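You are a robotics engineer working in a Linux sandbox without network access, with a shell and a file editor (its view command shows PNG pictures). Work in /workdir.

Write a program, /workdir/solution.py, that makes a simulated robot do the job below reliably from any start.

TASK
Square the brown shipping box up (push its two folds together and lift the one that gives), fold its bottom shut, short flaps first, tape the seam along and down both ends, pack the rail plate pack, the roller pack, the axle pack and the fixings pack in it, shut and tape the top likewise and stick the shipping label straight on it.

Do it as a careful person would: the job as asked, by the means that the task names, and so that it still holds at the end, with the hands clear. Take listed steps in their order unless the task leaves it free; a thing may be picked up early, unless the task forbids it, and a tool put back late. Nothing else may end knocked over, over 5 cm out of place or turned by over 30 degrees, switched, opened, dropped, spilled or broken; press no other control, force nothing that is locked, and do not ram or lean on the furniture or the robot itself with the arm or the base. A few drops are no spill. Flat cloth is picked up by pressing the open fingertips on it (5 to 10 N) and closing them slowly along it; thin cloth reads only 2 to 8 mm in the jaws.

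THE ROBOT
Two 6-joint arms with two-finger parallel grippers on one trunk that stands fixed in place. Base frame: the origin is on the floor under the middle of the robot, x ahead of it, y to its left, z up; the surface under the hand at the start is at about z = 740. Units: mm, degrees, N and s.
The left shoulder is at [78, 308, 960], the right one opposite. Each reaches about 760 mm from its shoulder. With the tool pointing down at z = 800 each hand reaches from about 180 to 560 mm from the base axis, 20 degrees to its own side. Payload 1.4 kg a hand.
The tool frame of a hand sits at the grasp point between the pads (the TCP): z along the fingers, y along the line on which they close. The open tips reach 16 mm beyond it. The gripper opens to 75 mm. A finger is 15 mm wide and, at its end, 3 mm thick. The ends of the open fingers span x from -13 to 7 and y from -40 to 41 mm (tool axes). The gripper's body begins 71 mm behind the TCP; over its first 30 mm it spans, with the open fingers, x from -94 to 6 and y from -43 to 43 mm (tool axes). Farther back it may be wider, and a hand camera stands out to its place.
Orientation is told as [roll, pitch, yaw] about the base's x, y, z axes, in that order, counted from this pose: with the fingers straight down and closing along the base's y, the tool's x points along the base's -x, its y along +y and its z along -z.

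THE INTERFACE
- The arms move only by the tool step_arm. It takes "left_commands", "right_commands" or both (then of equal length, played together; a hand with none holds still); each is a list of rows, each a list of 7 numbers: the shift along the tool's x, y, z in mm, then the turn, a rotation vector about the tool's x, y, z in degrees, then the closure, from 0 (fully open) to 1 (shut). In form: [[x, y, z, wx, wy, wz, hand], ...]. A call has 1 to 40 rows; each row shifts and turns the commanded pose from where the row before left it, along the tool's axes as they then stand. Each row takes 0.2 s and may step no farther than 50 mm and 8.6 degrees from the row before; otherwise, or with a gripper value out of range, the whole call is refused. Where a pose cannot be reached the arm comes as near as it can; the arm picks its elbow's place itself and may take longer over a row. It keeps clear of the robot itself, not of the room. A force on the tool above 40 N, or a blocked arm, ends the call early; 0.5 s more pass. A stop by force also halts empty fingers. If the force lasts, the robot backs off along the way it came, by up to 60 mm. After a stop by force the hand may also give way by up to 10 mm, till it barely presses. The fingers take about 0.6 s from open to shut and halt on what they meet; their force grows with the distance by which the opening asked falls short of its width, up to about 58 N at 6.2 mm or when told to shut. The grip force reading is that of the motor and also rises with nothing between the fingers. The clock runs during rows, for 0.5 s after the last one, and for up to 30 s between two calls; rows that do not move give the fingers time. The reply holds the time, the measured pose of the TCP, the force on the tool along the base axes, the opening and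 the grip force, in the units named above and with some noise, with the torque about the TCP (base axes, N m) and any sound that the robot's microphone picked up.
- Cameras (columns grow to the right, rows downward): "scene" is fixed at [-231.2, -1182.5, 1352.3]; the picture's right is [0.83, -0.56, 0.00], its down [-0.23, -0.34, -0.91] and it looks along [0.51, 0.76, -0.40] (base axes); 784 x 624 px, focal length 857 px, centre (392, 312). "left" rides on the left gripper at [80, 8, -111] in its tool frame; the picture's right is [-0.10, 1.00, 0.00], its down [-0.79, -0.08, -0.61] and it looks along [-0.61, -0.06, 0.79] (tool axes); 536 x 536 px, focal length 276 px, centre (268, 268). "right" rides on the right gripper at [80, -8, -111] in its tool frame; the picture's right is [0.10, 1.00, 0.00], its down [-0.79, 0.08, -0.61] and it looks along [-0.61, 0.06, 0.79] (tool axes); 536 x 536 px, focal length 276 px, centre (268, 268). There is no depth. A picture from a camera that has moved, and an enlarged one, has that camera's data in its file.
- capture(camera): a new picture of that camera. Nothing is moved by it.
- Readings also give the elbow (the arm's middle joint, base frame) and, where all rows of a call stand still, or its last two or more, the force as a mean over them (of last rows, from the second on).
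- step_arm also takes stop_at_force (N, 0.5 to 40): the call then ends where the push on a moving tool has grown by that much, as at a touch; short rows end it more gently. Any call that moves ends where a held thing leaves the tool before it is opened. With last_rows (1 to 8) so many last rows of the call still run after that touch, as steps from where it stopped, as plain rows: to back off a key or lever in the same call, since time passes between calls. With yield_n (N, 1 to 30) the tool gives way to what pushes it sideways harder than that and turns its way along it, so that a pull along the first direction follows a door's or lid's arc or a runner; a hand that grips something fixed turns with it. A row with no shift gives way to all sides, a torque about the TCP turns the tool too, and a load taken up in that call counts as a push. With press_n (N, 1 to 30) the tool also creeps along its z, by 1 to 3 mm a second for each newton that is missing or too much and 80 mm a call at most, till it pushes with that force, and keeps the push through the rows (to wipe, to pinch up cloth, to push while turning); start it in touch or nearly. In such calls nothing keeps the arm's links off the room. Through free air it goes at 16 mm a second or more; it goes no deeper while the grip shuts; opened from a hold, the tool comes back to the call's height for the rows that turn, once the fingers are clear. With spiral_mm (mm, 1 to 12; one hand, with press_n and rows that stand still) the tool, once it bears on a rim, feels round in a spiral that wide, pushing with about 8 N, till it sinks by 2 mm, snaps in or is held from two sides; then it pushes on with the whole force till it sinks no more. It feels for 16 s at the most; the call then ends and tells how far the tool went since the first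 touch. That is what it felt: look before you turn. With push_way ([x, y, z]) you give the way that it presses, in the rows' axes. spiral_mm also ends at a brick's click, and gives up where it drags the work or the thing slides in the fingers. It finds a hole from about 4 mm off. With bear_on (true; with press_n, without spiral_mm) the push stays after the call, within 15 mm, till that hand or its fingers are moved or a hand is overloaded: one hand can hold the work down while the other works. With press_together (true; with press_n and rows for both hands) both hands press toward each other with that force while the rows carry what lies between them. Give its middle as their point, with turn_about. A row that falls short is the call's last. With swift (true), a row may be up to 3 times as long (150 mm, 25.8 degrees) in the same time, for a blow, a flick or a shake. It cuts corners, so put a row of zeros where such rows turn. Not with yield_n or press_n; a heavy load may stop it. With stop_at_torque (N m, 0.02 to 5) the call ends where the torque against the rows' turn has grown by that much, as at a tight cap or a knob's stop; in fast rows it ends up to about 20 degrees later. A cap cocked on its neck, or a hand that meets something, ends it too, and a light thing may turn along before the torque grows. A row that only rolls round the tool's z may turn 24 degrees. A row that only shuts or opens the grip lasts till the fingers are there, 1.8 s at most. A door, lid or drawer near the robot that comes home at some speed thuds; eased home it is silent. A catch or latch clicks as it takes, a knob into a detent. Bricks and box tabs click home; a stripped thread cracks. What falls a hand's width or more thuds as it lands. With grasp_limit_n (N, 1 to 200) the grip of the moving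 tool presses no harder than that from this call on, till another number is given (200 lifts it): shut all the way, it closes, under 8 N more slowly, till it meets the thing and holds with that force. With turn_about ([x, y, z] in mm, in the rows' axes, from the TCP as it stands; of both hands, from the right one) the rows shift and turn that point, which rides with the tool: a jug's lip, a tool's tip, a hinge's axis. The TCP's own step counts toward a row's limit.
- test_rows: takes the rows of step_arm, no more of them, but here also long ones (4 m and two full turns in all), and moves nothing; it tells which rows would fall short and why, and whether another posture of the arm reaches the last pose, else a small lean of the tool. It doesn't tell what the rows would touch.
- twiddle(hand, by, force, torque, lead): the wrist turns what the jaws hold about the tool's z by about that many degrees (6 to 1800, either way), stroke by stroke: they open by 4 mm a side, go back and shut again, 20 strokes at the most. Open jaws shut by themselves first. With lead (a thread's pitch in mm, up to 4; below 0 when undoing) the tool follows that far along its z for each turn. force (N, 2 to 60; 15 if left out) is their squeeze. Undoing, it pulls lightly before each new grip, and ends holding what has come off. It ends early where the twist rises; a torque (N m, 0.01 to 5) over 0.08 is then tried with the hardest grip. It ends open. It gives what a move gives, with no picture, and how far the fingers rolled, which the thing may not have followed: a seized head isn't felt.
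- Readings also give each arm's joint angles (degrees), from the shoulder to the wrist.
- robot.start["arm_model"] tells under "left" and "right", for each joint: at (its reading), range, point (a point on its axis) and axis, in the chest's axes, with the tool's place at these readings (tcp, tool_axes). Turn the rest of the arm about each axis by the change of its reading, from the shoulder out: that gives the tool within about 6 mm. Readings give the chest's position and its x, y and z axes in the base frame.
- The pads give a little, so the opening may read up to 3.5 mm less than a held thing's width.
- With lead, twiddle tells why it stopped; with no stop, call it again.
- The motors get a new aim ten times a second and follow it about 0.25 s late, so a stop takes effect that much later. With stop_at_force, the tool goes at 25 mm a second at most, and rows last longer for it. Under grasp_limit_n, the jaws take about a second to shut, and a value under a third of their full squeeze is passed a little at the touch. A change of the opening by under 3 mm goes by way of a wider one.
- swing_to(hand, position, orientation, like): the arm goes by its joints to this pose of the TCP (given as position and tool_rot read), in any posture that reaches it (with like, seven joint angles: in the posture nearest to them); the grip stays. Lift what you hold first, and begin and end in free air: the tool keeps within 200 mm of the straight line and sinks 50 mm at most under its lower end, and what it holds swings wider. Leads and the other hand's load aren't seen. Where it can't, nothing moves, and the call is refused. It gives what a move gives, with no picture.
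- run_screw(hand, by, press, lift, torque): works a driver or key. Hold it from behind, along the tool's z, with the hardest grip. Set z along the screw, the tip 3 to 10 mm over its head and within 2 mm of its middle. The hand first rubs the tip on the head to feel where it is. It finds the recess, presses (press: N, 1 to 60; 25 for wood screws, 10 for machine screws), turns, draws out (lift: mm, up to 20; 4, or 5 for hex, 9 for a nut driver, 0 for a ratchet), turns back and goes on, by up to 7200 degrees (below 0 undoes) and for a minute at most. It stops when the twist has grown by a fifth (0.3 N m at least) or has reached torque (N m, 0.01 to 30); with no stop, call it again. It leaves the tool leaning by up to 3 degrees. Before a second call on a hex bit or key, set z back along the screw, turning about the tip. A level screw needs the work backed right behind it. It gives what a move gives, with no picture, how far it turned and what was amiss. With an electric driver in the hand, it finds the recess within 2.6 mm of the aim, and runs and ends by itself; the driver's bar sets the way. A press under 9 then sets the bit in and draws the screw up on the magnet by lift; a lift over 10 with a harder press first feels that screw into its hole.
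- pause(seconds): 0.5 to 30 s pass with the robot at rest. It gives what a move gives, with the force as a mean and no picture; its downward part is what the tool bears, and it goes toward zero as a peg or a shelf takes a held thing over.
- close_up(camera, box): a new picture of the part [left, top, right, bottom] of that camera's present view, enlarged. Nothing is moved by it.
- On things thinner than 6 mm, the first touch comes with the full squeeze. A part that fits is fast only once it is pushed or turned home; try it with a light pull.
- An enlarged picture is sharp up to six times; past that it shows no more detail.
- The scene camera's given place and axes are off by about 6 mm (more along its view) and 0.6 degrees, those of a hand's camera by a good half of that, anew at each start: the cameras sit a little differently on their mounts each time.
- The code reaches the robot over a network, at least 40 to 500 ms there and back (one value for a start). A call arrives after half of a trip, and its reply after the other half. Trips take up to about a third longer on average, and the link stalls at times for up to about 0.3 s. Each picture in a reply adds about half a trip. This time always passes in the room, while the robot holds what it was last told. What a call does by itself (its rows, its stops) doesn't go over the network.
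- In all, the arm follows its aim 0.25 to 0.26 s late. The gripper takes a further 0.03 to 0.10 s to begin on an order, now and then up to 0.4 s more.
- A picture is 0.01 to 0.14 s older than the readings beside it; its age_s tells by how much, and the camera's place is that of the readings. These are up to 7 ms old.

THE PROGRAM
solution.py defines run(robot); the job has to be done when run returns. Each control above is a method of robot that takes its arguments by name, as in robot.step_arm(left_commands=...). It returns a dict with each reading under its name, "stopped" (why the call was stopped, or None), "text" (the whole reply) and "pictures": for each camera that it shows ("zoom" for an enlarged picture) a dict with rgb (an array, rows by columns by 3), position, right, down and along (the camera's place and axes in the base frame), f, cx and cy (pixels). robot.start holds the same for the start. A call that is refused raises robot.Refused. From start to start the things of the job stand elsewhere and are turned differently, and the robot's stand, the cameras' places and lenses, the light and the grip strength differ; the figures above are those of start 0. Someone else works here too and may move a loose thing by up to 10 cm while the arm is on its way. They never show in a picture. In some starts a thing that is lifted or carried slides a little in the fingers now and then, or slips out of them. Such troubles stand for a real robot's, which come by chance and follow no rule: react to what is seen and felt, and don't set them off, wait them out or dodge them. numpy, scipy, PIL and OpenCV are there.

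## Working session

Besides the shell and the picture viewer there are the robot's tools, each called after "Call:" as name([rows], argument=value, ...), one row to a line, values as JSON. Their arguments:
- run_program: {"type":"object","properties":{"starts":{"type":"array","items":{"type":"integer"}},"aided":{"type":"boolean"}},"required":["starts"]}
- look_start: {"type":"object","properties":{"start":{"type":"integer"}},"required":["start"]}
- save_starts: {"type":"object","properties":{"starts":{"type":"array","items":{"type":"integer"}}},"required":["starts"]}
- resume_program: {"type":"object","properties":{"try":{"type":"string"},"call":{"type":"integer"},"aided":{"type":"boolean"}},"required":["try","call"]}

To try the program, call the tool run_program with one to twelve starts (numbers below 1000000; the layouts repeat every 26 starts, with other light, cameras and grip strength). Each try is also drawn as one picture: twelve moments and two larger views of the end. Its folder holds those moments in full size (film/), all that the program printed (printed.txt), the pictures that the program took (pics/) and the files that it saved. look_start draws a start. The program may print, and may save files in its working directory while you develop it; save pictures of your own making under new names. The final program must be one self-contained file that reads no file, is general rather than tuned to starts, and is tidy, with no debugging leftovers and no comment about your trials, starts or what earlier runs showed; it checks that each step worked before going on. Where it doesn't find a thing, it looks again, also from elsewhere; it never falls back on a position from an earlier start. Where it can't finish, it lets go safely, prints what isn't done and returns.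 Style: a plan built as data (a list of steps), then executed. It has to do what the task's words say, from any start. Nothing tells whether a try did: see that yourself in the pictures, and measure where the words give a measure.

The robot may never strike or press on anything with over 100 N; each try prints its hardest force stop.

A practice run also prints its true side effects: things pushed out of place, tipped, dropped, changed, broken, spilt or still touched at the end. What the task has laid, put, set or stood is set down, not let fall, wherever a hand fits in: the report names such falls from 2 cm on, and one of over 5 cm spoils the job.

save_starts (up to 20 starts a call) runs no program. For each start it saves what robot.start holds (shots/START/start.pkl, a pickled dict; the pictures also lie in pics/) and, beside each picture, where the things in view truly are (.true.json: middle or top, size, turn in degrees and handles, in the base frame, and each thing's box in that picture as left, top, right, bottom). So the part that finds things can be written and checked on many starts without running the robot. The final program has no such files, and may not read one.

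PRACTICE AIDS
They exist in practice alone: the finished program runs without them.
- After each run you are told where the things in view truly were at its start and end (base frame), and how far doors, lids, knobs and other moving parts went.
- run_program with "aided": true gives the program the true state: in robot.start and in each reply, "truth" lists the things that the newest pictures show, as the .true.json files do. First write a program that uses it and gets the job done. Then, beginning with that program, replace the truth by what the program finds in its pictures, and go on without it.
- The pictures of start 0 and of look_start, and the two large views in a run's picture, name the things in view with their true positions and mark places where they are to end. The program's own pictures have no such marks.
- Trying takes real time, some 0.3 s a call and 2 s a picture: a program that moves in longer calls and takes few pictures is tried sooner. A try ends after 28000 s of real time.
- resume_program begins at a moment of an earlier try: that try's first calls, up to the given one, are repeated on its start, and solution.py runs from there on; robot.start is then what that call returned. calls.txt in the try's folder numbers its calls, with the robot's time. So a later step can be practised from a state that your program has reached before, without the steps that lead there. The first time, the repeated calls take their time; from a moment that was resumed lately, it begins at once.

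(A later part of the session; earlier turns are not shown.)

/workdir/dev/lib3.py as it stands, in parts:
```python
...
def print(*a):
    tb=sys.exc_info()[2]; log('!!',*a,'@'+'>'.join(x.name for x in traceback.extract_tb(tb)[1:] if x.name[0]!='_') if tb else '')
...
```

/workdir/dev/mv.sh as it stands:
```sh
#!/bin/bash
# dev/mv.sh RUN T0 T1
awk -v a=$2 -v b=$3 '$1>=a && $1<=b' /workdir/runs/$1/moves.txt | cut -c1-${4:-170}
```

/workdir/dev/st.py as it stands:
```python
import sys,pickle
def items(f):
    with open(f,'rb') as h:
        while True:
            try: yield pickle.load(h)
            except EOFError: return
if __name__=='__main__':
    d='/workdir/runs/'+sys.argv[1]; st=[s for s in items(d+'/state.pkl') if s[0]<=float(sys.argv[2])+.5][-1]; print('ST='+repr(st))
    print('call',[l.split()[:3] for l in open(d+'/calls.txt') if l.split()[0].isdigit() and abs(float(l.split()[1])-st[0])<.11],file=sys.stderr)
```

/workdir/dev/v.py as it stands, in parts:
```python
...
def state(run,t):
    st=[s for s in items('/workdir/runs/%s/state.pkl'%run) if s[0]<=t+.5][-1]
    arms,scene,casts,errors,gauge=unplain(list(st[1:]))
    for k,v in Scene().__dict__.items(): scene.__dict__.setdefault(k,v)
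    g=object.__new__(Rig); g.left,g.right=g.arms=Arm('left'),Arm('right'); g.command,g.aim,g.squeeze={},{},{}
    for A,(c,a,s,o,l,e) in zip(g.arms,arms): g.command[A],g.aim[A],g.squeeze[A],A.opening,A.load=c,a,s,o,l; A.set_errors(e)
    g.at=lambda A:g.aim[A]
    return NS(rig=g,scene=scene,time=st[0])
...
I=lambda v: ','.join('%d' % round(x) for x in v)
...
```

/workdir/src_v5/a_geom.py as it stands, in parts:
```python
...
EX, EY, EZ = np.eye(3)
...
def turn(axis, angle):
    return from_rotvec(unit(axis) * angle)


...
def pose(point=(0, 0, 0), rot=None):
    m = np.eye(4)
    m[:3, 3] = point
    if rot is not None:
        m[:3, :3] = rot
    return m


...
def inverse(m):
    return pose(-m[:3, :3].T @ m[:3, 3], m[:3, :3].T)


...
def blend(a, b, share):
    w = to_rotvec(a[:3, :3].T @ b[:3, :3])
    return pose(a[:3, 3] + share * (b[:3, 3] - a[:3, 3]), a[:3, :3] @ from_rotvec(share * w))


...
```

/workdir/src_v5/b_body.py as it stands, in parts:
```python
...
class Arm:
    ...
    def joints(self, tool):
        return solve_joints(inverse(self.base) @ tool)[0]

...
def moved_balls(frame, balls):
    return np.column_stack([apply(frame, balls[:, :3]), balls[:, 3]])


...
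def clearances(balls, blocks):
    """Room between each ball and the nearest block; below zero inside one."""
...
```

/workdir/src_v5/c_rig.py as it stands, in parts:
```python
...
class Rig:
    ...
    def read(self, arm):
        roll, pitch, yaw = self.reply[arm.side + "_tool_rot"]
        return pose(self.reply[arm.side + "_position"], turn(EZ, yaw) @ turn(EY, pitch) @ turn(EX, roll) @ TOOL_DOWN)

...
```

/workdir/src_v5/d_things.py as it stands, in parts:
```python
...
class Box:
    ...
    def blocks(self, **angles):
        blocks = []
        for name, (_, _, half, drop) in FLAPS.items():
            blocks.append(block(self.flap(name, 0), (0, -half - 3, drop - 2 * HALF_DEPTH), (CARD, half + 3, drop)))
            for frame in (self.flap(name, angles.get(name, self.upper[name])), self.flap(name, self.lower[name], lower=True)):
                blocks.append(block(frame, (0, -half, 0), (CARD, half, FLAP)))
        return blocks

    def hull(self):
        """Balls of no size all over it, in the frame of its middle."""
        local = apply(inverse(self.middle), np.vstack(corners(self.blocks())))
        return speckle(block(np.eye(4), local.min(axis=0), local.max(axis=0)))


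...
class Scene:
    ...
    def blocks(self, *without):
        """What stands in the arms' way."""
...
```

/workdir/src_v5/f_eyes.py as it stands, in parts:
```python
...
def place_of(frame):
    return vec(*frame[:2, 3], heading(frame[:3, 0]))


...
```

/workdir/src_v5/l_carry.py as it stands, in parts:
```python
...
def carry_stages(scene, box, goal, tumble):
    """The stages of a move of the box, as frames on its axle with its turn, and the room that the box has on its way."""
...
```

```bash
cd /workdir && dev/mv.sh 060_start37 300 475 150 | cut -c1-150 | tail -75; ls runs/060_start37 runs/060_start37/film
```

```text
351 push_long R 9,-63,253 F0,0,1 L -41,5,146 F1,0,3 | b112/92/84/-1 t0/?/2/0 488,-118,876,-60
353 push_long R 8,-47,239 F0,-2,0 L -42,13,145 F1,-1,3 | b113/92/78/3 t0/?/3/0 492,-112,876,-59
354 push_long R 8,-41,228 F1,-1,3 L -44,14,144 F-3,-1,2 | b112/92/72/3 t0/?/3/-1 499,-104,876,-58
355 push_long R 8,-34,228 F2,-1,5 L -44,16,144 F0,0,4 | b112/92/72/4 t0/?/4/-2 505,-97,876,-56
356 push_long R 9,-33,227 F1,-5,6 L -44,14,144 F1,2,4 | b112/92/71/4 t0/?/4/-3 507,-93,876,-54
357 push_long R 10,-31,225 F1,-5,9 L -44,14,145 F0,2,3 | b112/92/70/5 t0/?/5/-4 510,-90,876,-53
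359 push_long R 11,-32,224 F1,-8,9 L -44,12,144 F-5,2,2 | t0/?/6/-4 511,-89,876,-53
360 push_long R 12,-30,223 F0,-8,11 L -43,14,146 F5,5,4 | b111/92/69/5 t0/?/7/-5 513,-88,876,-53
361 push_long R 14,-29,221 F-1,-10,13 L -43,15,145 F0,5,3 | b111/92/69/6 t0/0/10/-7 516,-86,876,-52
362 push_long R 16,-28,218 F0,-10,15 L -42,16,146 F1,7,2 | b111/92/67/7 t0/0/12/-8 519,-84,875,-52
363 push_long R 20,-32,158 F-1,-2,1 L -53,-19,133 F1,0,1 | b111/92/48/1 t0/0/0/0 490,-56,876,-32
364 fold_long L -51,16,132 F0,0,0 R 25,-30,153 F-2,-1,0 | b109/92/48/1 488,-55,876,-32
383 fold_long L -13,67,265 F-1,-1,-1 R 6,-68,250 F0,0,0 | b94/92/48/1
383   box 2 T1 491,-53,-33 s1 90,90,49,59 err 3,2,-1 q0.74/1.0 W87 b94/92/48/1 t0/0/0/0
383 == tape_seam (552)
387 travel R 324,-361,68 F-5,0,1 | t?/0/?/0
387   gun 3 795,-472,25 err -3,0,0 q0.23/3.9
391 settle R 335,-363,53 F-2,0,0 
392 grip_hand R 350,-340,20 F-1,-1,0 
394 grip R 351,-339,19 F2,0,2 
397 slide_gun R 212,-439,21 F2,1,1 
398 settle R 207,-444,21 F2,1,2 
400 jaws R 200,-448,16 F1,0,0 
402 slide_gun R 188,-493,72 F0,-1,-1 
402   gun 2 605,-429,41 err 4,1,0 q0.90/2.0
409 travel R 208,-437,84 F0,-1,-1 
409   gun 2 604,-430,41 err 3,-1,0 q0.85/1.5
413 settle R 212,-433,56 F-2,1,1 | t?/0/0/0
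414 grip_hand R 216,-425,14 F-1,1,0 
416 grip R 215,-425,13 F-1,0,1 
418 take_gun R 309,-247,144 F0,-1,0 
418 !! Trouble: stopped in row 6 (right hand): the held thing left the tool; the commanded pose is now the measured one @tape_seam>take_gun>move
418 == let_go (595)
420 let_go L 34,-27,265 F0,0,0 R 314,-239,174 F0,1,0 
421 jaws R 225,-419,124 F1,0,-1 
424 travel L -289,185,354 F0,-1,0 | b94/?/48/1 t0/0/0/0
428 travel R 67,-399,357 F0,0,0 | b94/92/48/1 t0/?/0/?
428 == look_again (604)
428   box 3 T1 491,-53,-32 s2 90,90,50,59 err 3,2,0 q0.29/1.1 W87 b94/92/48/1 t0/?/0/?
428 == see_gun (607)
428   gun 3 609,-447,43 err 1,2,0 q0.89/1.1
428 == see_pack rail plate (609)
428   pack 3 rail 628,244,12 err 4,1,0 q1.00/1.6
428 == see_pack roller (609)
428   pack 3 roll 433,364,10 err 1,1,1 q0.21/4.7
428 == see_pack axle (611)
428   pack 3 axle 536,365,8 err 1,3,1 q0.91/1.5
428 == see_pack fixings (612)
428   pack 3 fixi 469,232,-49 err 2,1,1 q0.89/1.9
428 == tape_seam (613)
439 travel R 225,-455,83 F0,1,0 | b94/?/48/1 t0/?/0/0
439   gun 1 610,-452,43 err 2,-3,0 q1.00/1.4
442 settle R 229,-457,58 F0,0,0 
443 grip_hand R 230,-450,15 F0,0,1 
445 grip R 229,-450,13 F0,0,0 
447 take_gun R 315,-277,116 F0,0,-5 
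447   pin 29 -40,68,29,-31,-74
451 travel L -60,2,266 F-5,2,-3 | b94/92/48/1 t0/?/0/?
452 settle L -59,1,262 F-5,1,-3 
454 hold_seam L -58,0,230 F0,1,0 | b94/92/51/1 487,-56,876,-32
456 hold_seam L -67,2,189 F0,-1,16 | W88 b94/92/90/1 t0/?/1/0 482,-62,876,-32
456 !! Trouble: there is no free way for the right arm @tape_seam>roll_tape_on>travel
456 == let_go (644)
458 let_go L -64,2,196 F-2,0,3 R 317,-278,118 F-1,1,-5 | b94/92/87/1 t0/?/1/?
459 travel R 318,-275,107 F0,0,-3 
461 lay_gun_d R 317,-276,36 F0,1,-3 | b94/92/86/1
462 lay_gun_d R 231,-451,14 F0,0,-1 
464 jaws R 231,-450,14 F0,1,0 
466 lay_gun_d R 228,-459,87 F1,0,1 
466   gun 2 613,-454,43 err 3,-3,0 q0.53/1.6
470 travel L -285,191,355 F1,1,1 | W89 b94/91/43/1 475,-14,876,-43
474 travel R 59,-402,358 F2,-1,2 
474 == look_again (669)
474   box 3 NONE q0.27/3.1 []
474   box 3 NONE q0.26/3.1 []
runs/060_start37:
calls.txt
film
film.png
log.txt
moves.txt
pics
printed.txt
solution.py
state.pkl
vision.pkl

runs/060_start37/film:
00_0s.png
01_20s.png
02_53s.png
03_99s.png
04_126s.png
05_161s.png
06_205s.png
07_258s.png
08_327s.png
09_409s.png
10_476s.png
11_494s.png
```

```bash
cd /workdir && dev/mv.sh 060_start37 285 351 150 | cut -c1-150
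```

```text
295 bend L -116,-3,255 F0,0,0 R 115,4,254 F0,0,-1 | b99/99/-1/-1 t0/0/?/?
295   box 3 T1 449,-23,-87 s1 90,90,0,0 err 0,0,1 q0.10/23.7 W87 b99/99/-1/-1 t0/0/?/?
295 == set_box_askew (446)
302 travel L -165,-1,139 F0,1,-1 | t0/?/?/0
308 travel R 169,2,136 F0,0,1 | t0/0/?/?
308   box 2 T1 451,-21,-88 s1 90,90,0,0 err 2,2,1 q0.83/1.0 W87 b99/99/-1/-1 t0/0/?/0
311 carry_box L -121,-4,141 F-7,0,1 R 127,-3,135 F7,-1,-1 | b94/92/-1/-1 t0/0/?/0 454,-22,876,-86
314 carry_box L 19,-67,157 F-8,-3,-3 R 233,63,154 F5,2,-1 | r92 459,-142,889,-54
316 carry_box L 20,-67,141 F-6,-4,1 R 234,64,133 F6,5,0 | r90 459,-144,876,-55
318 carry_box L -12,-89,136 F3,1,0 R 272,85,133 F0,-2,1 | 459,-145,876,-55
318   box 2 T1 462,-143,-54 s1 90,90,0,0 err 3,2,1 q0.85/0.5 W87 b94/92/-1/-1 t0/0/?/0
318 == fold_long_flaps (474)
318   choose left 27 53,-19,-21,39,5,-29
318   choose right 28 -13,64,-9
318   choose right 28 9,20,-80,26,30,25
327 travel R -20,-123,177 F0,0,1 | t0/?/1/0
331 travel L -23,120,251 F-2,-1,0 
331   box 2 T1 458,-144,-54 s2 90,90,0,0 err -1,1,1 q0.80/0.5 W87 b94/92/-1/-1 t0/?/1/0
333 push_long L -19,98,246 F2,1,1 R -23,-91,171 F0,-1,0 | 460,-144,876,-55
334 push_long L -15,81,252 F2,5,0 R -23,-90,172 F-1,-5,0 | b94/92/8/-1 r88 462,-143,880,-55
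335 push_long L -13,80,249 F1,5,2 R -23,-91,172 F0,-6,-1 | b94/92/9/-1
336 push_long L -13,76,248 F0,7,1 R -22,-90,172 F-1,-6,-2 | b94/92/12/-1
338 push_long L -13,74,247 F0,8,2 R -23,-90,172 F-1,-8,0 | b94/92/14/-1 r86
339 push_long L -13,63,246 F1,8,3 R -22,-90,172 F0,-6,0 | b94/92/25/-1 t0/?/1/1 r88 462,-143,879,-55
340 push_long L -18,24,238 F-1,2,3 R -22,-89,173 F0,-4,-1 | b94/92/55/-1 r90 462,-143,877,-55
342 push_long L -23,-1,212 F-2,-1,4 R -20,-88,178 F0,0,0 | b94/92/65/-1 t0/?/3/0 466,-141,876,-55
344 push_long L -20,6,190 F-2,-1,4 R -21,-94,175 F0,-1,0 | b94/92/76/-1 t0/?/4/0 478,-139,876,-56
345 fold_long L -37,11,153 F5,0,4 R -21,-115,173 F1,1,0 | b108/92/82/-1 t0/?/3/0 489,-119,876,-59
349 travel R 4,-114,251 F0,-1,0 
350 push_long R 4,-94,250 F-1,-2,0 L -37,11,152 F0,-2,3 
351 push_long R 9,-63,253 F0,0,1 L -41,5,146 F1,0,3 | b112/92/84/-1 t0/?/2/0 488,-118,876,-60
```

```bash
cd /workdir && dev/mv.sh 060_start40 280 336 150 | cut -c1-130
```

```text
289 travel R -21,-120,176 F0,0,1 | b94/92/-1/-1 t0/?/?/0
292 travel L -18,123,257 F-1,-1,0 
292   box 2 T1 395,-148,-55 s1 90,90,0,0 err -2,-4,0 q0.89/1.0 W87 b94/92/-1/-1 t0/?/?/0
294 push_long L -17,99,249 F1,1,0 R -24,-88,175 F1,-2,2 | b94/92/0/-1 398,-144,876,-55
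295 push_long L -19,84,250 F1,5,1 R -24,-86,175 F-1,-3,0 | b94/92/9/-1 398,-142,878,-54
296 push_long L -18,81,250 F2,6,4 R -24,-88,175 F0,-4,0 | b94/92/10/-1 398,-143,877,-55
297 push_long L -18,77,249 F1,7,2 R -23,-87,175 F-1,-8,0 | b94/92/13/-1
298 push_long L -18,69,247 F0,7,4 R -23,-88,175 F-1,-6,0 | b94/92/21/-1
300 push_long L -18,57,242 F1,6,5 R -24,-87,175 F0,-6,0 | b94/92/34/-1 398,-143,876,-55
301 push_long L -20,23,233 F-2,1,4 R -23,-87,175 F-1,-3,-1 | b94/92/59/-1 399,-142,876,-55
302 push_long L -20,15,208 F1,0,4 R -23,-88,175 F-1,-2,-1 | b94/92/79/-1 t?/?/1/0 399,-142,876,-54
304 push_long L -20,16,193 F-1,0,6 R -23,-88,174 F-1,0,0 | b94/92/90/-1 t?/?/2/0 400,-142,876,-55
305 fold_long L -21,16,191 F0,0,13 R -22,-115,172 F0,2,1 
308 travel R 10,-115,249 F-1,0,0 | t0/?/2/? r90
310 push_long R 9,-96,250 F-1,0,0 L -21,16,190 F0,-1,13 
311 push_long R 11,-79,250 F0,-3,0 L -21,14,190 F-1,0,12 | b94/92/90/7 401,-141,876,-55
312 push_long R 9,-70,244 F0,-4,1 L -21,21,190 F0,2,11 | b94/92/90/8 t0/?/6/? 405,-137,876,-54
313 push_long R 9,-68,240 F-1,-5,1 L -21,18,190 F-1,2,11 | b94/92/90/12 t0/?/7/? 407,-136,876,-54
314 push_long R 10,-64,237 F-1,-7,2 L -20,22,190 F2,4,13 | t0/?/11/? 413,-133,876,-54
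315 push_long R 11,-62,235 F0,-8,1 L -21,19,189 F0,4,12 | b94/92/90/16 t0/?/13/? 416,-131,875,-54
316 push_long R 10,-58,233 F-1,-11,2 L -21,18,190 F0,6,10 | b94/92/90/22 t0/?/14/? 418,-130,875,-54
317 push_long R 10,-56,232 F0,-10,7 L -21,19,189 F1,7,10 | t0/?/15/? r92 420,-127,875,-54
318 push_long R 10,-56,232 F0,-13,8 L -21,19,189 F2,8,11 | b94/92/90/21 t0/?/17/? 423,-125,874,-54
319 push_long R 11,-56,231 F2,-16,12 L -21,17,189 F-1,9,10 | b94/92/90/22 424,-124,874,-53
320 push_long R 12,-55,231 F2,-15,13 L -21,18,189 F-2,8,9 | t1/?/17/? 426,-122,874,-52
321 push_long R 11,-56,230 F3,-16,14 L -22,16,189 F-1,10,10 | t2/?/17/?
322 push_long R 11,-56,230 F3,-16,15 L -22,16,189 F-2,10,11 
323 push_long R 11,-56,230 F2,-17,15 L -22,16,189 F-1,11,11 
324 push_long R 11,-56,230 F2,-18,15 L -22,16,189 F-1,10,10 | 426,-122,874,-51
325 push_long R 11,-56,230 F1,-17,15 L -22,16,189 F-2,10,10 
326 push_long R 11,-56,230 F2,-18,14 L -22,16,189 F-2,10,10 
327 push_long R 11,-56,230 F2,-16,15 L -22,16,189 F-1,9,10 
328 push_long R 11,-56,230 F2,-16,15 L -22,16,189 F0,9,10 
329 push_long R 11,-56,230 F3,-17,15 L -22,16,189 F-1,10,11 
330 push_long R 11,-56,230 F3,-17,16 L -22,16,189 F-1,10,11 
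331 push_long R 11,-56,230 F4,-17,15 L -22,16,189 F-1,10,10 | 426,-121,874,-51
332 push_long R 11,-56,230 F2,-16,16 L -22,16,189 F0,10,11 
333 push_long R 11,-56,230 F2,-16,16 L -22,16,189 F-1,10,10 
334 push_long R 11,-56,230 F2,-17,15 L -22,16,189 F-1,10,10 
334 !! Trouble: the near flap does not fold @fold_long_flaps>push_long_flap
334 == let_go (493)
336 let_go L -22,23,195 F1,2,2 R 10,-60,235 F2,-2,2 | b94/92/88/17 t1/?/17/? 427,-120,875,-51
```

```bash
cd /workdir && ls runs/060_start40/film; grep -n "choose" runs/060_start40/moves.txt | sed -n 1,12p; dev/mv.sh 060_start40 345 400 150 | cut -c1-120 | grep -v "pack\|gun" | tail -32; python3 - <<'E'
exec(open('dev/v.py').read())
job=state('060_start40',325)
print([ (a.side,a.joints(job.rig.aim[a])) for a in job.rig.arms])
E
```

```text
00_0s.png
01_32s.png
02_62s.png
03_120s.png
04_171s.png
05_235s.png
06_339s.png
07_404s.png
08_546s.png
09_750s.png
10_772s.png
11_815s.png
87:224   choose left 24 54,28,3,89,-8
89:228   choose right 24 48,29,-1,90,-5
106:279   choose left 28 41,-3,-33,35,21,-26
107:279   choose right 27 -46,61,58
108:279   choose right 13 44,43,-11,34,41,-49
166:342   choose left 28 42,-7,-44,33,13,-14
167:342   choose right 28 -11,57,-90
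168:342   choose right 16 2,33,-58,36,44,12
279:579   choose left 3 10,16,10,-6,2
299:614   choose left 4 9,15,10,-4,3
303:614   choose left 3 8,13,0,-2,10
323:647   choose left 2 8,14,-1,-12,12
355 travel R -20,-121,173 F0,0,-1 | t1/-1/?/0
357 travel L -19,124,258 F-2,-1,-1 | t1/?/7/0
357   box 2 T1 436,-100,-50 s0 90,90,0,0 err 4,2,-1 q0.41/3.4 W88 b94/92/53/9 t1/?/7/0
360 push_long L -19,100,249 F1,1,1 R -20,-94,172 F0,-1,0 | 432,-102,876,-49
361 push_long L -22,60,246 F3,2,2 R -16,-87,180 F1,0,1 | W87 b93/92/53/9 438,-100,877,-48
362 push_long L -23,37,226 F3,1,2 R -17,-95,178 F1,0,0 | b93/92/56/9 437,-100,876,-48
364 push_long L -22,30,216 F0,1,1 R -18,-96,176 F-1,0,0 | b93/92/67/9 t1/?/6/0
365 push_long L -21,26,206 F-2,1,3 R -19,-95,175 F1,1,0 | b93/92/78/9 t1/?/6/1 436,-101,876,-48
366 push_long L -18,24,198 F-2,1,3 R -20,-96,173 F0,-1,-1 | b93/92/85/9 436,-104,876,-49
367 push_long L -19,26,195 F-1,0,5 R -20,-95,173 F1,0,0 | b93/92/89/9
368 fold_long L -20,25,190 F2,1,14 R -20,-118,173 F1,1,-1 | b93/92/90/9
371 travel R 11,-114,249 F0,-1,-1 
372 push_long R 10,-95,249 F-1,-2,-1 L -21,25,190 F0,1,13 
373 push_long R 12,-77,251 F0,-3,1 L -20,25,190 F0,3,13 | b93/92/90/15
374 push_long R 12,-65,248 F-1,-4,2 L -20,27,190 F2,3,13 | b93/92/90/22 t1/?/7/0 438,-103,876,-49
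375 push_long R 11,-58,244 F-2,-6,2 L -21,27,190 F0,4,12 | b93/92/90/29 t1/?/8/-1 439,-102,876,-49
376 push_long R 11,-51,238 F-1,-5,2 L -20,25,190 F2,4,13 | b93/92/90/38
377 push_long R 11,-42,232 F0,-4,4 L -21,27,190 F0,3,12 | b93/92/90/46 t1/?/9/-2 440,-101,876,-49
378 push_long R 11,-36,222 F0,-4,4 L -21,26,190 F0,2,12 | b93/92/90/57
380 push_long R 13,-27,208 F-2,-5,2 L -20,28,189 F1,2,13 | b93/92/90/71 t1/?/11/-3 442,-99,876,-49
381 push_long R 12,-25,194 F-2,-3,5 L -21,27,189 F0,2,12 | b93/92/90/85 t1/?/11/-4 r88 443,-98,876,-49
382 fold_long L -19,26,191 F-5,0,9 R 14,-26,188 F-1,-1,8 | b93/92/90/90 r90 443,-99,876,-49
400 fold_long L -18,69,261 F-2,-1,0 R 7,-66,254 F0,0,0 | b93/92/53/53 t1/?/7/0 439,-102,876,-49
400   box 2 T1 442,-100,-50 s0 90,90,56,56 err 3,2,-1 q0.91/0.5 W87 b93/92/53/53 t1/?/7/0
400 == tape_seam (579)
[('left', array([-55.7,  42.6,  70.3,  46.8,   8.3, -19.4])), ('right', array([  1.1,  13.7, 105.1,  40.2,  42.5,  -5.9]))]
```

```bash
cd /workdir && cat > dev/longs.py <<'E'
import sys,glob,re,math
for d in sorted(sum([glob.glob('/workdir/runs/%s*'%a) for a in sys.argv[1:]],[])):
    L=open(d+'/moves.txt').read().splitlines()
    for i,l in enumerate(L):
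        if '== fold_long' in l:
            ch=[];far=[];near=[]
            for m in L[i+1:]:
                if ' == ' in m: break
                if 'choose' in m: ch.append(' '.join(m.split()[3:]))
                k=re.search(r'push_long (\w) (\S+) F(\S+)',m)
                if k:
                    p=list(map(int,k.group(2).split(','))); f=list(map(int,k.group(3).split(',')))
                    (far if k.group(1)=='L' else near).append((p,f))
            def s(x):
                if not x: return '-'
                top=186 if x[0][0][2]>200 else 103
                return 'n%d F%d r%d-%d end%d,%d'%(len(x),max(math.hypot(*f) for p,f in x),*[g(math.hypot(abs(p[1])-85,p[2]-top) for p,f in x) for g in (min,max)],x[-1][0][1],x[-1][0][2]-top)
            if len(ch)==3: print(d[-11:].replace('_start',':'),l.split()[0],'|',ch[0],s(far),'|',ch[2],s(near))
E
python3 dev/longs.py 057 058 059 060
```

```text
057:28 324 | 29 39,-3,-39,35,10,-11 n10 F8 r63-70 end20,6 | 25 8,21,-95,26,41,48 n10 F9 r55-65 end-29,5
057:39 285 | 29 38,-3,-35,35,11,-16 n10 F8 r63-68 end22,6 | 24 11,34,-44,28,42,-1 n10 F8 r53-62 end-29,3
057:42 275 | 29 41,-6,-48,33,12,-3 n10 F8 r62-67 end21,6 | 21 15,30,-61,36,40,22 n10 F8 r51-64 end-31,3
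057:48 295 | 28 42,-4,-42,32,12,-13 n9 F7 r65-76 end15,7 | 19 11,23,-73,25,45,15 n12 F20 r46-65 end-39,8
058:31 350 | 29 36,-2,-30,34,9,-19 n9 F7 r63-69 end18,9 | 25 15,29,-70,26,38,18 n10 F7 r53-64 end-32,4
058:32 299 | 29 39,-1,-34,40,10,-13 n9 F7 r62-69 end19,9 | 27 22,38,-64,25,38,18 n10 F7 r58-63 end-27,3
058:33 358 | 28 41,-4,-42,32,10,-13 n10 F8 r63-71 end18,6 | 21 0,31,-53,26,45,2 n10 F9 r48-61 end-33,5
058:34 461 | 29 38,-3,-39,35,13,-15 n9 F8 r62-69 end19,11 | 21 14,35,-58,22,45,3 n10 F8 r51-63 end-31,6
058:35 358 | 29 40,-4,-42,33,12,-11 n9 F8 r63-68 end19,12 | 21 10,23,-103,22,45,50 n10 F8 r53-65 end-20,5
060:36 286 | 28 43,-4,-42,35,10,-13 n10 F7 r64-68 end20,6 | 20 2,24,-84,26,45,32 n10 F7 r53-66 end-19,3
060:36 732 | 29 35,-3,-44,36,11,-4 n11 F15 r61-81 end4,3 | 28 13,30,-81,25,31,24 n10 F9 r52-65 end-33,1
060:37 318 | 27 53,-19,-21,39,5,-29 n9 F8 r61-87 end6,4 | 28 9,20,-80,26,30,25 n12 F18 r59-70 end-32,-28
060:40 279 | 28 41,-3,-33,35,21,-26 n9 F8 r62-77 end16,7 | 13 44,43,-11,34,41,-49 n25 F23 r52-64 end-56,44
060:40 342 | 28 42,-7,-44,33,13,-14 n7 F5 r59-65 end26,9 | 16 2,33,-58,36,44,12 n9 F6 r60-65 end-25,8
060:41 355 | 24 49,2,-19,48,11,-19 - | 28 16,27,0,32,31,-22 -
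060:41 379 | 24 49,-1,-20,41,12,-29 n9 F8 r60-77 end13,6 | 26 -3,30,-67,25,33,7 n11 F14 r53-61 end-33,11
060:52 318 | 29 39,-4,-44,34,10,-9 n10 F7 r63-68 end20,5 | 23 8,34,-44,28,42,-3 n10 F9 r50-61 end-29,3
060:52 757 | 29 35,-3,-44,36,11,-4 n11 F11 r61-79 end6,4 | 28 13,30,-81,25,31,24 n10 F8 r47-63 end-38,7
060:53 300 | 28 41,-4,-42,32,10,-13 n9 F8 r63-75 end16,8 | 20 19,42,-41,32,43,-5 n9 F8 r59-69 end-16,6
060:53 802 | 29 34,-3,-45,34,14,-7 n11 F13 r61-81 end4,4 | 24 -8,31,-56,29,45,16 n11 F11 r40-60 end-25,2
```

```bash
cd /workdir && for a in "060_start36 732 775" "060_start53 802 846"; do dev/mv.sh $a 150 | grep "push_long L\|fold_long" | cut -c1-110; done; dev/mv.sh 057_start48 295 345 | grep "push_long R" | cut -c1-110;  dev/mv.sh 060_start41 379 430 | grep "push_long R" | cut -c1-110
```

```text
732 == fold_long_flaps (960)
748 push_long L -19,101,167 F0,0,-1 R -19,-90,90 F-1,0,1 
749 push_long L -20,87,166 F3,5,1 R -18,-89,90 F0,-3,-1 | W88 t83/83/0/3
750 push_long L -19,83,166 F1,6,1 R -18,-90,90 F0,-4,-1 | t83/83/0/5
751 push_long L -19,80,165 F0,7,1 R -17,-90,90 F0,-5,0 | t83/83/0/7
752 push_long L -19,75,165 F2,10,1 R -17,-90,91 F-1,-6,1 | t83/83/0/10
753 push_long L -19,72,164 F0,10,3 R -17,-90,91 F-1,-9,2 | t84/83/0/13
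754 push_long L -18,65,162 F2,10,3 R -17,-90,91 F-1,-10,2 | W89 t84/83/0/19 379,-150,792,-59
756 push_long L -18,58,158 F1,10,4 R -17,-90,91 F-2,-8,1 | t85/83/0/26 380,-150,792,-59
757 push_long L -19,55,157 F2,9,5 R -17,-90,91 F-2,-8,-1 | t85/83/0/29
758 push_long L -36,18,130 F1,4,4 R -13,-83,95 F-1,-5,-2 | t88/88/0/72 385,-144,792,-54
760 push_long L -39,4,106 F-2,-1,15 R -13,-92,95 F0,0,0 | t90/90/0/90
761 fold_long L -39,7,106 F-3,0,17 R -18,-121,90 F1,2,-1 
802 == fold_long_flaps (1088)
817 push_long L -22,99,164 F1,1,0 R -14,-90,89 F-1,-1,0 
818 push_long L -21,86,165 F1,5,0 R -12,-88,89 F-1,-3,0 | W88 t83/83/0/3
819 push_long L -21,80,164 F0,5,1 R -13,-90,89 F0,-4,-1 | t83/83/0/6 374,-153,792,-59
820 push_long L -20,77,164 F1,6,3 R -13,-90,90 F0,-5,0 | t83/83/0/8
821 push_long L -19,74,164 F0,8,1 R -13,-90,90 F-1,-7,0 | t83/83/0/9
822 push_long L -19,71,164 F2,9,4 R -12,-90,90 F1,-7,-1 | t84/83/0/11
824 push_long L -18,65,162 F2,12,4 R -12,-90,90 F-1,-10,0 | t84/83/0/15
825 push_long L -18,57,159 F0,9,3 R -13,-90,90 F0,-8,0 | W89 t85/83/0/24 374,-154,792,-59
826 push_long L -18,53,156 F1,9,9 R -13,-90,90 F-1,-9,1 | t85/83/0/28
827 push_long L -30,16,134 F2,5,3 R -12,-90,91 F-2,-7,-4 | t88/88/0/68 375,-153,792,-59
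829 push_long L -38,4,107 F-1,1,13 R -13,-91,90 F0,-2,0 | t90/90/0/90 375,-152,792,-58
830 fold_long L -38,8,106 F-3,-1,17 R -13,-116,89 F-3,0,0 
327 push_long R 4,-95,250 F0,-2,1 L -21,16,190 F-2,0,14 
328 push_long R 4,-79,250 F0,-3,0 L -21,14,190 F-3,2,14 | b94/91/90/7 t0/?/2/? 386,-145,876,-54
329 push_long R 5,-69,249 F0,-4,4 L -21,19,190 F-2,2,12 | b94/91/90/12 t0/?/4/? 388,-144,876,-54
330 push_long R 5,-67,244 F0,-6,3 L -21,18,190 F-3,3,13 | b94/91/90/15 t0/?/6/? 390,-142,876,-54
331 push_long R 5,-63,241 F0,-6,4 L -21,17,190 F-2,3,13 | b94/91/90/20 t0/?/7/? 391,-142,876,-54
332 push_long R 5,-55,238 F-1,-5,5 L -21,18,190 F-1,3,12 | b94/91/90/27 t0/?/8/? 393,-140,876,-54
333 push_long R 5,-47,231 F0,-5,4 L -21,16,190 F-1,3,13 | b94/91/90/39
334 push_long R 5,-37,225 F2,-6,8 L -21,21,190 F0,6,13 | b94/91/90/47 t0/?/11/? 397,-138,875,-54
336 push_long R 5,-37,223 F2,-9,10 L -21,21,189 F1,6,11 | t0/?/14/? 400,-135,875,-54
337 push_long R 6,-38,221 F1,-11,14 L -21,21,188 F1,7,11 | t0/?/16/? 403,-133,874,-54
338 push_long R 6,-38,219 F2,-13,16 L -21,19,188 F0,8,12 | b94/91/90/50 t0/?/18/? 405,-131,873,-54
339 push_long R 6,-39,194 F0,-4,6 L -21,7,190 F-2,3,14 | b94/91/90/81 t?/?/11/-6 396,-137,875,-54
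413 push_long R 8,-97,246 F1,-1,0 L -22,12,190 F-2,0,10 
414 push_long R 8,-83,246 F-1,-4,-2 L -22,11,190 F-2,0,11 | b94/93/90/8 t0/?/3/? 462,-139,876,-55
415 push_long R 8,-74,244 F-1,-4,2 L -22,17,190 F0,1,10 | b94/93/90/10 t0/?/7/? 467,-135,876,-55
416 push_long R 9,-70,244 F0,-6,2 L -21,15,190 F1,2,9 | b94/93/90/14 t0/?/8/? 470,-134,876,-54
417 push_long R 10,-62,243 F0,-7,4 L -22,19,190 F0,4,10 | b94/93/90/16 t0/?/12/? 477,-129,875,-54
418 push_long R 10,-58,239 F1,-7,3 L -22,13,189 F-1,4,10 | b94/93/90/27 t0/?/13/? 478,-129,875,-54
419 push_long R 10,-47,231 F0,-5,5 L -22,12,189 F-1,3,10 | b94/93/90/41
421 push_long R 10,-40,222 F-1,-7,6 L -22,12,189 F-2,4,10 | b94/93/90/52
422 push_long R 10,-36,221 F0,-7,11 L -22,15,189 F-1,4,10 | b94/93/90/53 t0/?/14/? 480,-127,875,-54
423 push_long R 10,-38,219 F1,-8,12 L -22,13,189 F2,5,9 | b94/93/90/54 t0/?/15/? r92 481,-126,875,-53
424 push_long R 10,-33,197 F0,-1,6 L -22,9,189 F-2,2,12 | b94/93/90/80 t?/?/13/-2 478,-128,875,-53
```

```bash
cd /workdir && dev/mv.sh 060_start40 722 768 190 | grep -v "pack\|gun" | head -30; python3 - <<'E'
exec(open('dev/v.py').read())
for t in (737,743,764):
    job=state('060_start40',t)
    print(job.time,[ (a.side,a.joints(job.rig.aim[a])-a.errors[:6]) for a in job.rig.arms])
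E
grep -n "passed its limit" -B1 runs/060_start40/calls.txt | cut -c1-200 | head
```

```text
723 put_in_bo L 13,28,67 F-1,0,-2 | t?/0/6/0
724 release_p L 13,29,50 F-1,1,-2 
725 settle L 12,29,51 F2,3,-3 | t?/0/?/0
726 release_p L 13,30,47 F0,0,1 
727 release_p L 13,31,47 F-2,-2,2 
729 jaws L 13,31,48 F0,0,0 
731 leave_in_ L 14,12,222 F1,1,-1 | b?/89/?/90 t1/0/6/0
731 == centre_in_box fixings (996)
731   choose left 16 3,16,10,-5,12
731   box 1 T3 392,-4,-93 s-3 0,0,0,0 err 3,-3,1 q0.02/30.0 W87 b?/89/?/90 t1/0/6/0
731   lies fixi -2,3,0 q1.00/1.3
731 == fold_short_flaps (999)
731   choose left 24 53,29,-1,88,1
736 travel L -166,-3,155 F0,0,0 | b89/?/90/90
736   choose right 24 50,29,2,90,0
739 travel R 164,4,161 F1,0,0 | b89/89/?/?
739   box 3 T3 389,-3,-93 s-1 0,0,0,0 err 0,-3,0 q0.76/0.6 W87 b89/89/?/90 t1/0/6/0
743 bend L -139,-3,140 F-1,1,2 R 138,2,146 F0,-1,1 | b89/89/?/90 t1/1/6/0 390,-2,792,-93
743 !! Trouble: stopped in row 12 (right hand): the force on the tool passed its limit at 43 N (the readings are from after the stop); the commanded pose is now the measured one @fold_short_
743 == let_go (1011)
744 let_go L -138,-1,140 F-2,0,2 R 136,4,145 F0,1,3 | t2/2/6/0
747 travel L -264,-60,346 F1,-1,-2 | b?/89/90/90 t1/2/6/0
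750 travel R 410,-39,332 F-1,-1,-2 | b89/?/90/? t1/1/6/0
750 == look_again (1020)
750   box 3 T3 391,-1,-92 s-2 0,0,0,0 err 2,1,1 q0.93/1.5 W87 b89/?/90/? t1/1/6/0
750 == fold_short_flaps (1023)
750   choose left 24 52,28,1,90,-3
756 travel L -155,5,154 F0,1,0 | b89/89/90/?
756   choose right 24 50,29,2,89,0
761 travel R 155,6,151 F0,0,1 
735.5 [('left', array([ -3.6,  22.8, 103.1,  54.6, -54.2,  85.5])), ('right', array([ 15., -10.,  80.,  76.,   0.,  -0.]))]
742.7 [('left', array([-20.1,  22.2,  99. ,  50.4, -24.7,  59.5])), ('right', array([ 23.2,  11.6, 110.5,  41.1,  15. , -54.4]))]
764.5 [('left', array([-18.6,  20.4, 102.3,  44.6, -27.9,  61.9])), ('right', array([ 21.1,  11.1, 113.1,  36.1,  19.8, -54.8]))]
```

View /workdir/runs/060_start40/film/09_750s.png

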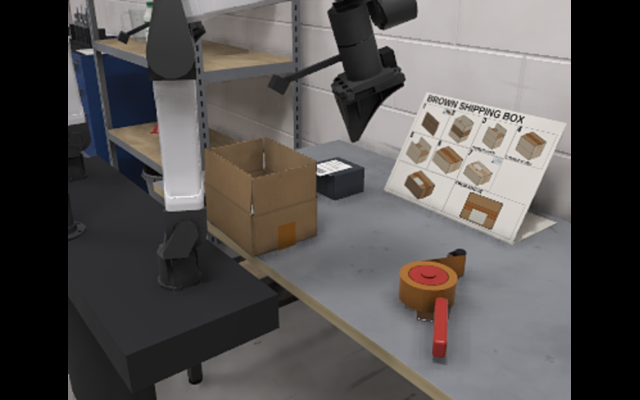

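```bash
cd /workdir && dev/mv.sh 060_start38 195 424 135 | grep -v " pack \| gun \|== see_" | awk 'NR<=200' | cut -c1-125 | tail -62
```

```text
211 release_p L -709,124,14 F0,0,3 
212 release_p L -707,124,14 F1,-4,2 
214 jaws L -708,124,10 F1,0,0 
216 set_pack_ L -709,121,57 F0,-1,0 
216 == square_box (312)
222 travel L -227,2,57 F0,0,1 | b0/?/0/0 t0/?/0/0
225 travel R 220,0,65 F-1,0,0 | b0/0/0/? t0/0/0/? 458,-368,747,-84
225   box 3 T0 458,-368,-84 s88 0,0,0,0 err -1,0,1 q0.82/0.6 W2 b0/0/0/? t0/0/0/?
230 square_bo L -128,2,6 F-4,-2,0 R 303,0,0 F5,4,0 | t0/0/?/?
234 squeeze L -125,-1,3 F-15,-1,6 R 275,3,26 F13,-3,1 | 460,-357,760,-84
237 squeeze L -129,0,2 F-7,-3,7 R 258,8,125 F9,1,2 | b0/0/0/0 461,-346,810,-83
240 squeeze L -130,0,2 F-5,1,4 R 100,11,158 F1,0,1 | W96 455,-264,830,-81
243 squeeze L -130,0,2 F-4,0,5 R 116,6,154 F1,-1,2 | b0/0/?/1 t0/0/?/0 446,-265,830,-86
245 squeeze L -130,1,2 F-3,2,4 R 132,4,148 F0,-2,6 | W92 450,-270,830,-84
247 square_bo R 133,4,146 F2,2,13 
248 square_bo L -161,-2,36 F2,0,-3 | b0/0/0/? t0/0/0/? 450,-269,829,-84
252 travel L -555,-42,353 F1,0,-1 | W56 b?/0/0/1 t?/0/0/0 435,-220,814,-82
256 square_bo R 118,-8,132 F15,-1,21 | W58 433,-211,816,-82
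281 square_bo R 226,-5,186 F-1,-2,0 | W36 t?/0/0/? 438,-232,794,-83
281   box 3 T0 443,-233,-83 s53 0,0,0,0 err 5,-1,0 q0.07/2.3 W36 b?/0/0/1 t?/0/0/0
281 !! Trouble: the box does not stay square @square_box
281 == let_go (399)
285 let_go L -502,-33,355 F0,-1,0 R 277,-7,186 F0,0,0 | t?/0/0/0
286 travel L -503,-33,355 F0,0,0 
291 travel R 178,-143,355 F1,1,1 | b0/0/0/1 t?/0/0/?
291 == look_again (405)
291   box 3 T0 441,-232,-83 s53 0,0,0,0 err 3,0,0 q0.88/0.7 W36 b0/0/0/1 t?/0/0/?
291 == square_box (415)
307 travel L -222,-29,58 F0,0,1 | t2/?/?/0 438,-232,794,-83
309 travel R 214,-31,153 F-2,-3,0 | t2/?/?/?
309   box 3 T0 440,-233,-83 s53 0,0,0,0 err 2,-1,0 q0.92/1.2 W36 b0/0/0/1 t2/?/?/?
313 square_bo L -129,-31,7 F-1,0,0 R 275,-29,91 F0,2,-1 | t2/0/?/?
316 squeeze L -123,-36,5 F-1,0,3 R 227,-34,122 F4,-1,5 | W52 r2 434,-215,812,-83
319 squeeze L -124,-35,5 F0,1,3 R 100,-33,151 F2,0,1 | W99 t6/0/?/? r0 426,-153,828,-85
322 squeeze L -125,-35,5 F-1,0,3 R 116,-25,153 F0,0,1 | t1/0/?/? 421,-154,828,-88
324 squeeze L -125,-35,5 F-1,-2,2 R 131,-28,139 F0,0,3 | W100 t4/0/?/? 432,-156,828,-86
326 square_bo L -120,-34,19 F-1,0,-2 | t3/0/?/? 432,-157,827,-86
328 square_bo L -27,-34,29 F-2,0,0 R 220,-33,130 F0,-1,0 | W104 t1/0/?/? 437,-246,826,-82
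329 square_bo R 127,-37,123 F1,0,3 | W108 436,-243,824,-82
331 square_bo L -162,-32,36 F3,2,-2 
335 travel L -525,-31,353 F1,2,2 | b?/0/0/1 t?/0/0/0
339 square_bo R 44,-40,77 F1,1,1 | W132 426,-177,806,-83
364 square_bo R 226,-36,185 F-1,-2,0 | W89 434,-234,828,-83
364   box 3 T0 438,-234,-83 s2 0,0,0,0 err 4,0,0 q0.87/0.5 W89 b?/0/0/1 t?/0/0/0
364 == turn_box 1 (502)
384 travel L -166,3,92 F-1,1,1 | b0/0/?/? t1/0/0/? 434,-234,829,-83
390 travel R 168,1,85 F-1,0,0 | b0/0/0/? t1/0/?/?
390   box 2 T0 435,-238,-82 s0 0,0,0,0 err 1,-4,0 q0.87/1.0 W89 b0/0/0/? t1/0/?/?
393 carry_box L -126,2,94 F-7,-1,0 R 122,1,84 F8,0,0 | W88 t1/0/0/? 433,-232,829,-83
397 carry_box L -204,-37,112 F-5,3,-1 R 38,-84,104 F8,-1,0 | W99 360,-160,838,-94
398 carry_box L -211,-31,89 F-9,3,0 R 32,-81,102 F7,-3,7 | W101 365,-152,827,-96
401 carry_box L -248,-33,86 F1,0,0 R 80,-85,86 F0,0,-1 | W89 b0/0/?/? 363,-170,829,-96
401   box 2 T0 366,-174,-95 s1 0,0,0,0 err 3,-3,0 q0.93/2.0 W89 b0/0/?/? t1/0/0/?
404 travel L -167,-2,89 F0,-1,1 
407 travel R 168,6,87 F0,0,0 | b0/0/0/? t1/0/?/?
407   box 2 T0 365,-171,-97 s0 0,0,0,0 err 1,-1,-1 q0.93/3.8 W89 b0/0/0/? t1/0/?/?
410 carry_box L -122,-4,92 F-7,-1,-1 R 128,6,89 F6,2,0 | 363,-172,829,-96
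417 carry_box L -246,-61,195 F-5,0,0 R -5,3,187 F7,-2,0 | W86 b0/0/0/1 r76 347,-42,926,-80
419 carry_box L -242,-61,163 F-14,-7,9 R -1,3,152 F14,0,9 | W83 r64 348,-45,895,-80
422 carry_box L -291,-66,134 F1,1,0 R 33,5,132 F0,-1,-1 | b0/0/?/1 t1/0/-1/? 359,-40,900,-80
422   box 2 NONE q0.02/21.4 []
422   box 3 NONE q0.05/7.5 []
```

```bash
cd /workdir && python3 - <<'E'
exec(open('dev/v.py').read())
job=state('060_start38',408); j2=state('060_start38',419)
s=job.scene; goal=j2.scene.doubts[1].frame
print(s.front_edge,s.left_edge,place_of(s.feeder),place_of(s.board),place_of(goal),{k:I(place_of(v)) for k,v in s.packs.items()})
st,room=carry_stages(s,s.box,goal,True); print(room)
box=s.box; first=st[0][0]; hull=moved_balls(inverse(first)@box.middle,box.hull()); things=s.blocks('box','table')
for a,t in st: print(I(a[:3,3]),t,round(clearances(moved_balls(a@pose(rot=turn(EX,-t)),hull),things).min()))
for sh in np.linspace(0,1,19):
    a=blend(st[1][0],st[7][0],sh); print(round(90*sh),round(clearances(moved_balls(a@pose(rot=turn(EX,-90*sh)),hull),things).min()),end=' | ')
E
grep -h "carry_box.* r[0-9]" runs/060_start{36,52,53,40}/moves.txt | cut -c1-130 | awk '{print $1,$(NF-1),$NF}' | tr '\n' ';' | cut -c1-1500
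```

```text
260.0 400.0 [506.6  28.8  -1.8] [ 660. -236.   -3.] [350. -40. -84.] {'rail plate': '379,352,9', 'roller': '392,281,177', 'axle': '508,352,6', 'fixings': '567,223,-41'}
-0.9830788192663107
366,-174,828 0.0 28
366,-174,930 0.0 39
363,-151,930 15.0 3
361,-129,930 30.0 -1
358,-107,930 45.0 10
355,-85,930 60.0 15
353,-62,930 75.0 3
350,-40,930 90.0 13
350,-40,876 90.0 13
0 39 | 5 26 | 10 13 | 15 3 | 20 5 | 25 7 | 30 -1 | 35 5 | 40 10 | 45 10 | 50 16 | 55 12 | 60 15 | 65 9 | 70 8 | 75 3 | 80 -4 | 85 3 | 90 13 | 226 r90 355,-23,922,-87;282 r92 386,-143,891,-53;283 r90 386,-148,876,-54;490 r86 362,-20,884,-90;492 r90 370,-17,876,-90;507 r180 358,-20,926,-89;528 r288 342,-20,871,-92;531 r270 357,-21,792,-92;260 r92 358,-20,925,-91;261 r90 359,-20,876,-91;527 r92 376,-17,888,-88;528 r90 378,-17,876,-90;544 r178 361,-20,924,-91;547 r180 362,-19,828,-91;567 r290 328,-16,871,-94;569 r270 343,-18,792,-93;241 r88 359,-21,926,-87;243 r90 359,-21,876,-88;504 r92 366,-19,890,-88;505 r90 368,-19,876,-90;521 r178 358,-21,926,-91;524 r180 359,-21,828,-91;542 r276 339,-20,874,-93;545 r270 345,-20,792,-93;220 r88 386,-21,925,-88;224 r90 388,-23,876,-89;535 r92 394,-18,887,-88;536 r90 393,-18,876,-90;552 r180 385,-19,926,-90;575 r272 385,-1,872,-92;577 r270 387,-1,792,-93;
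```

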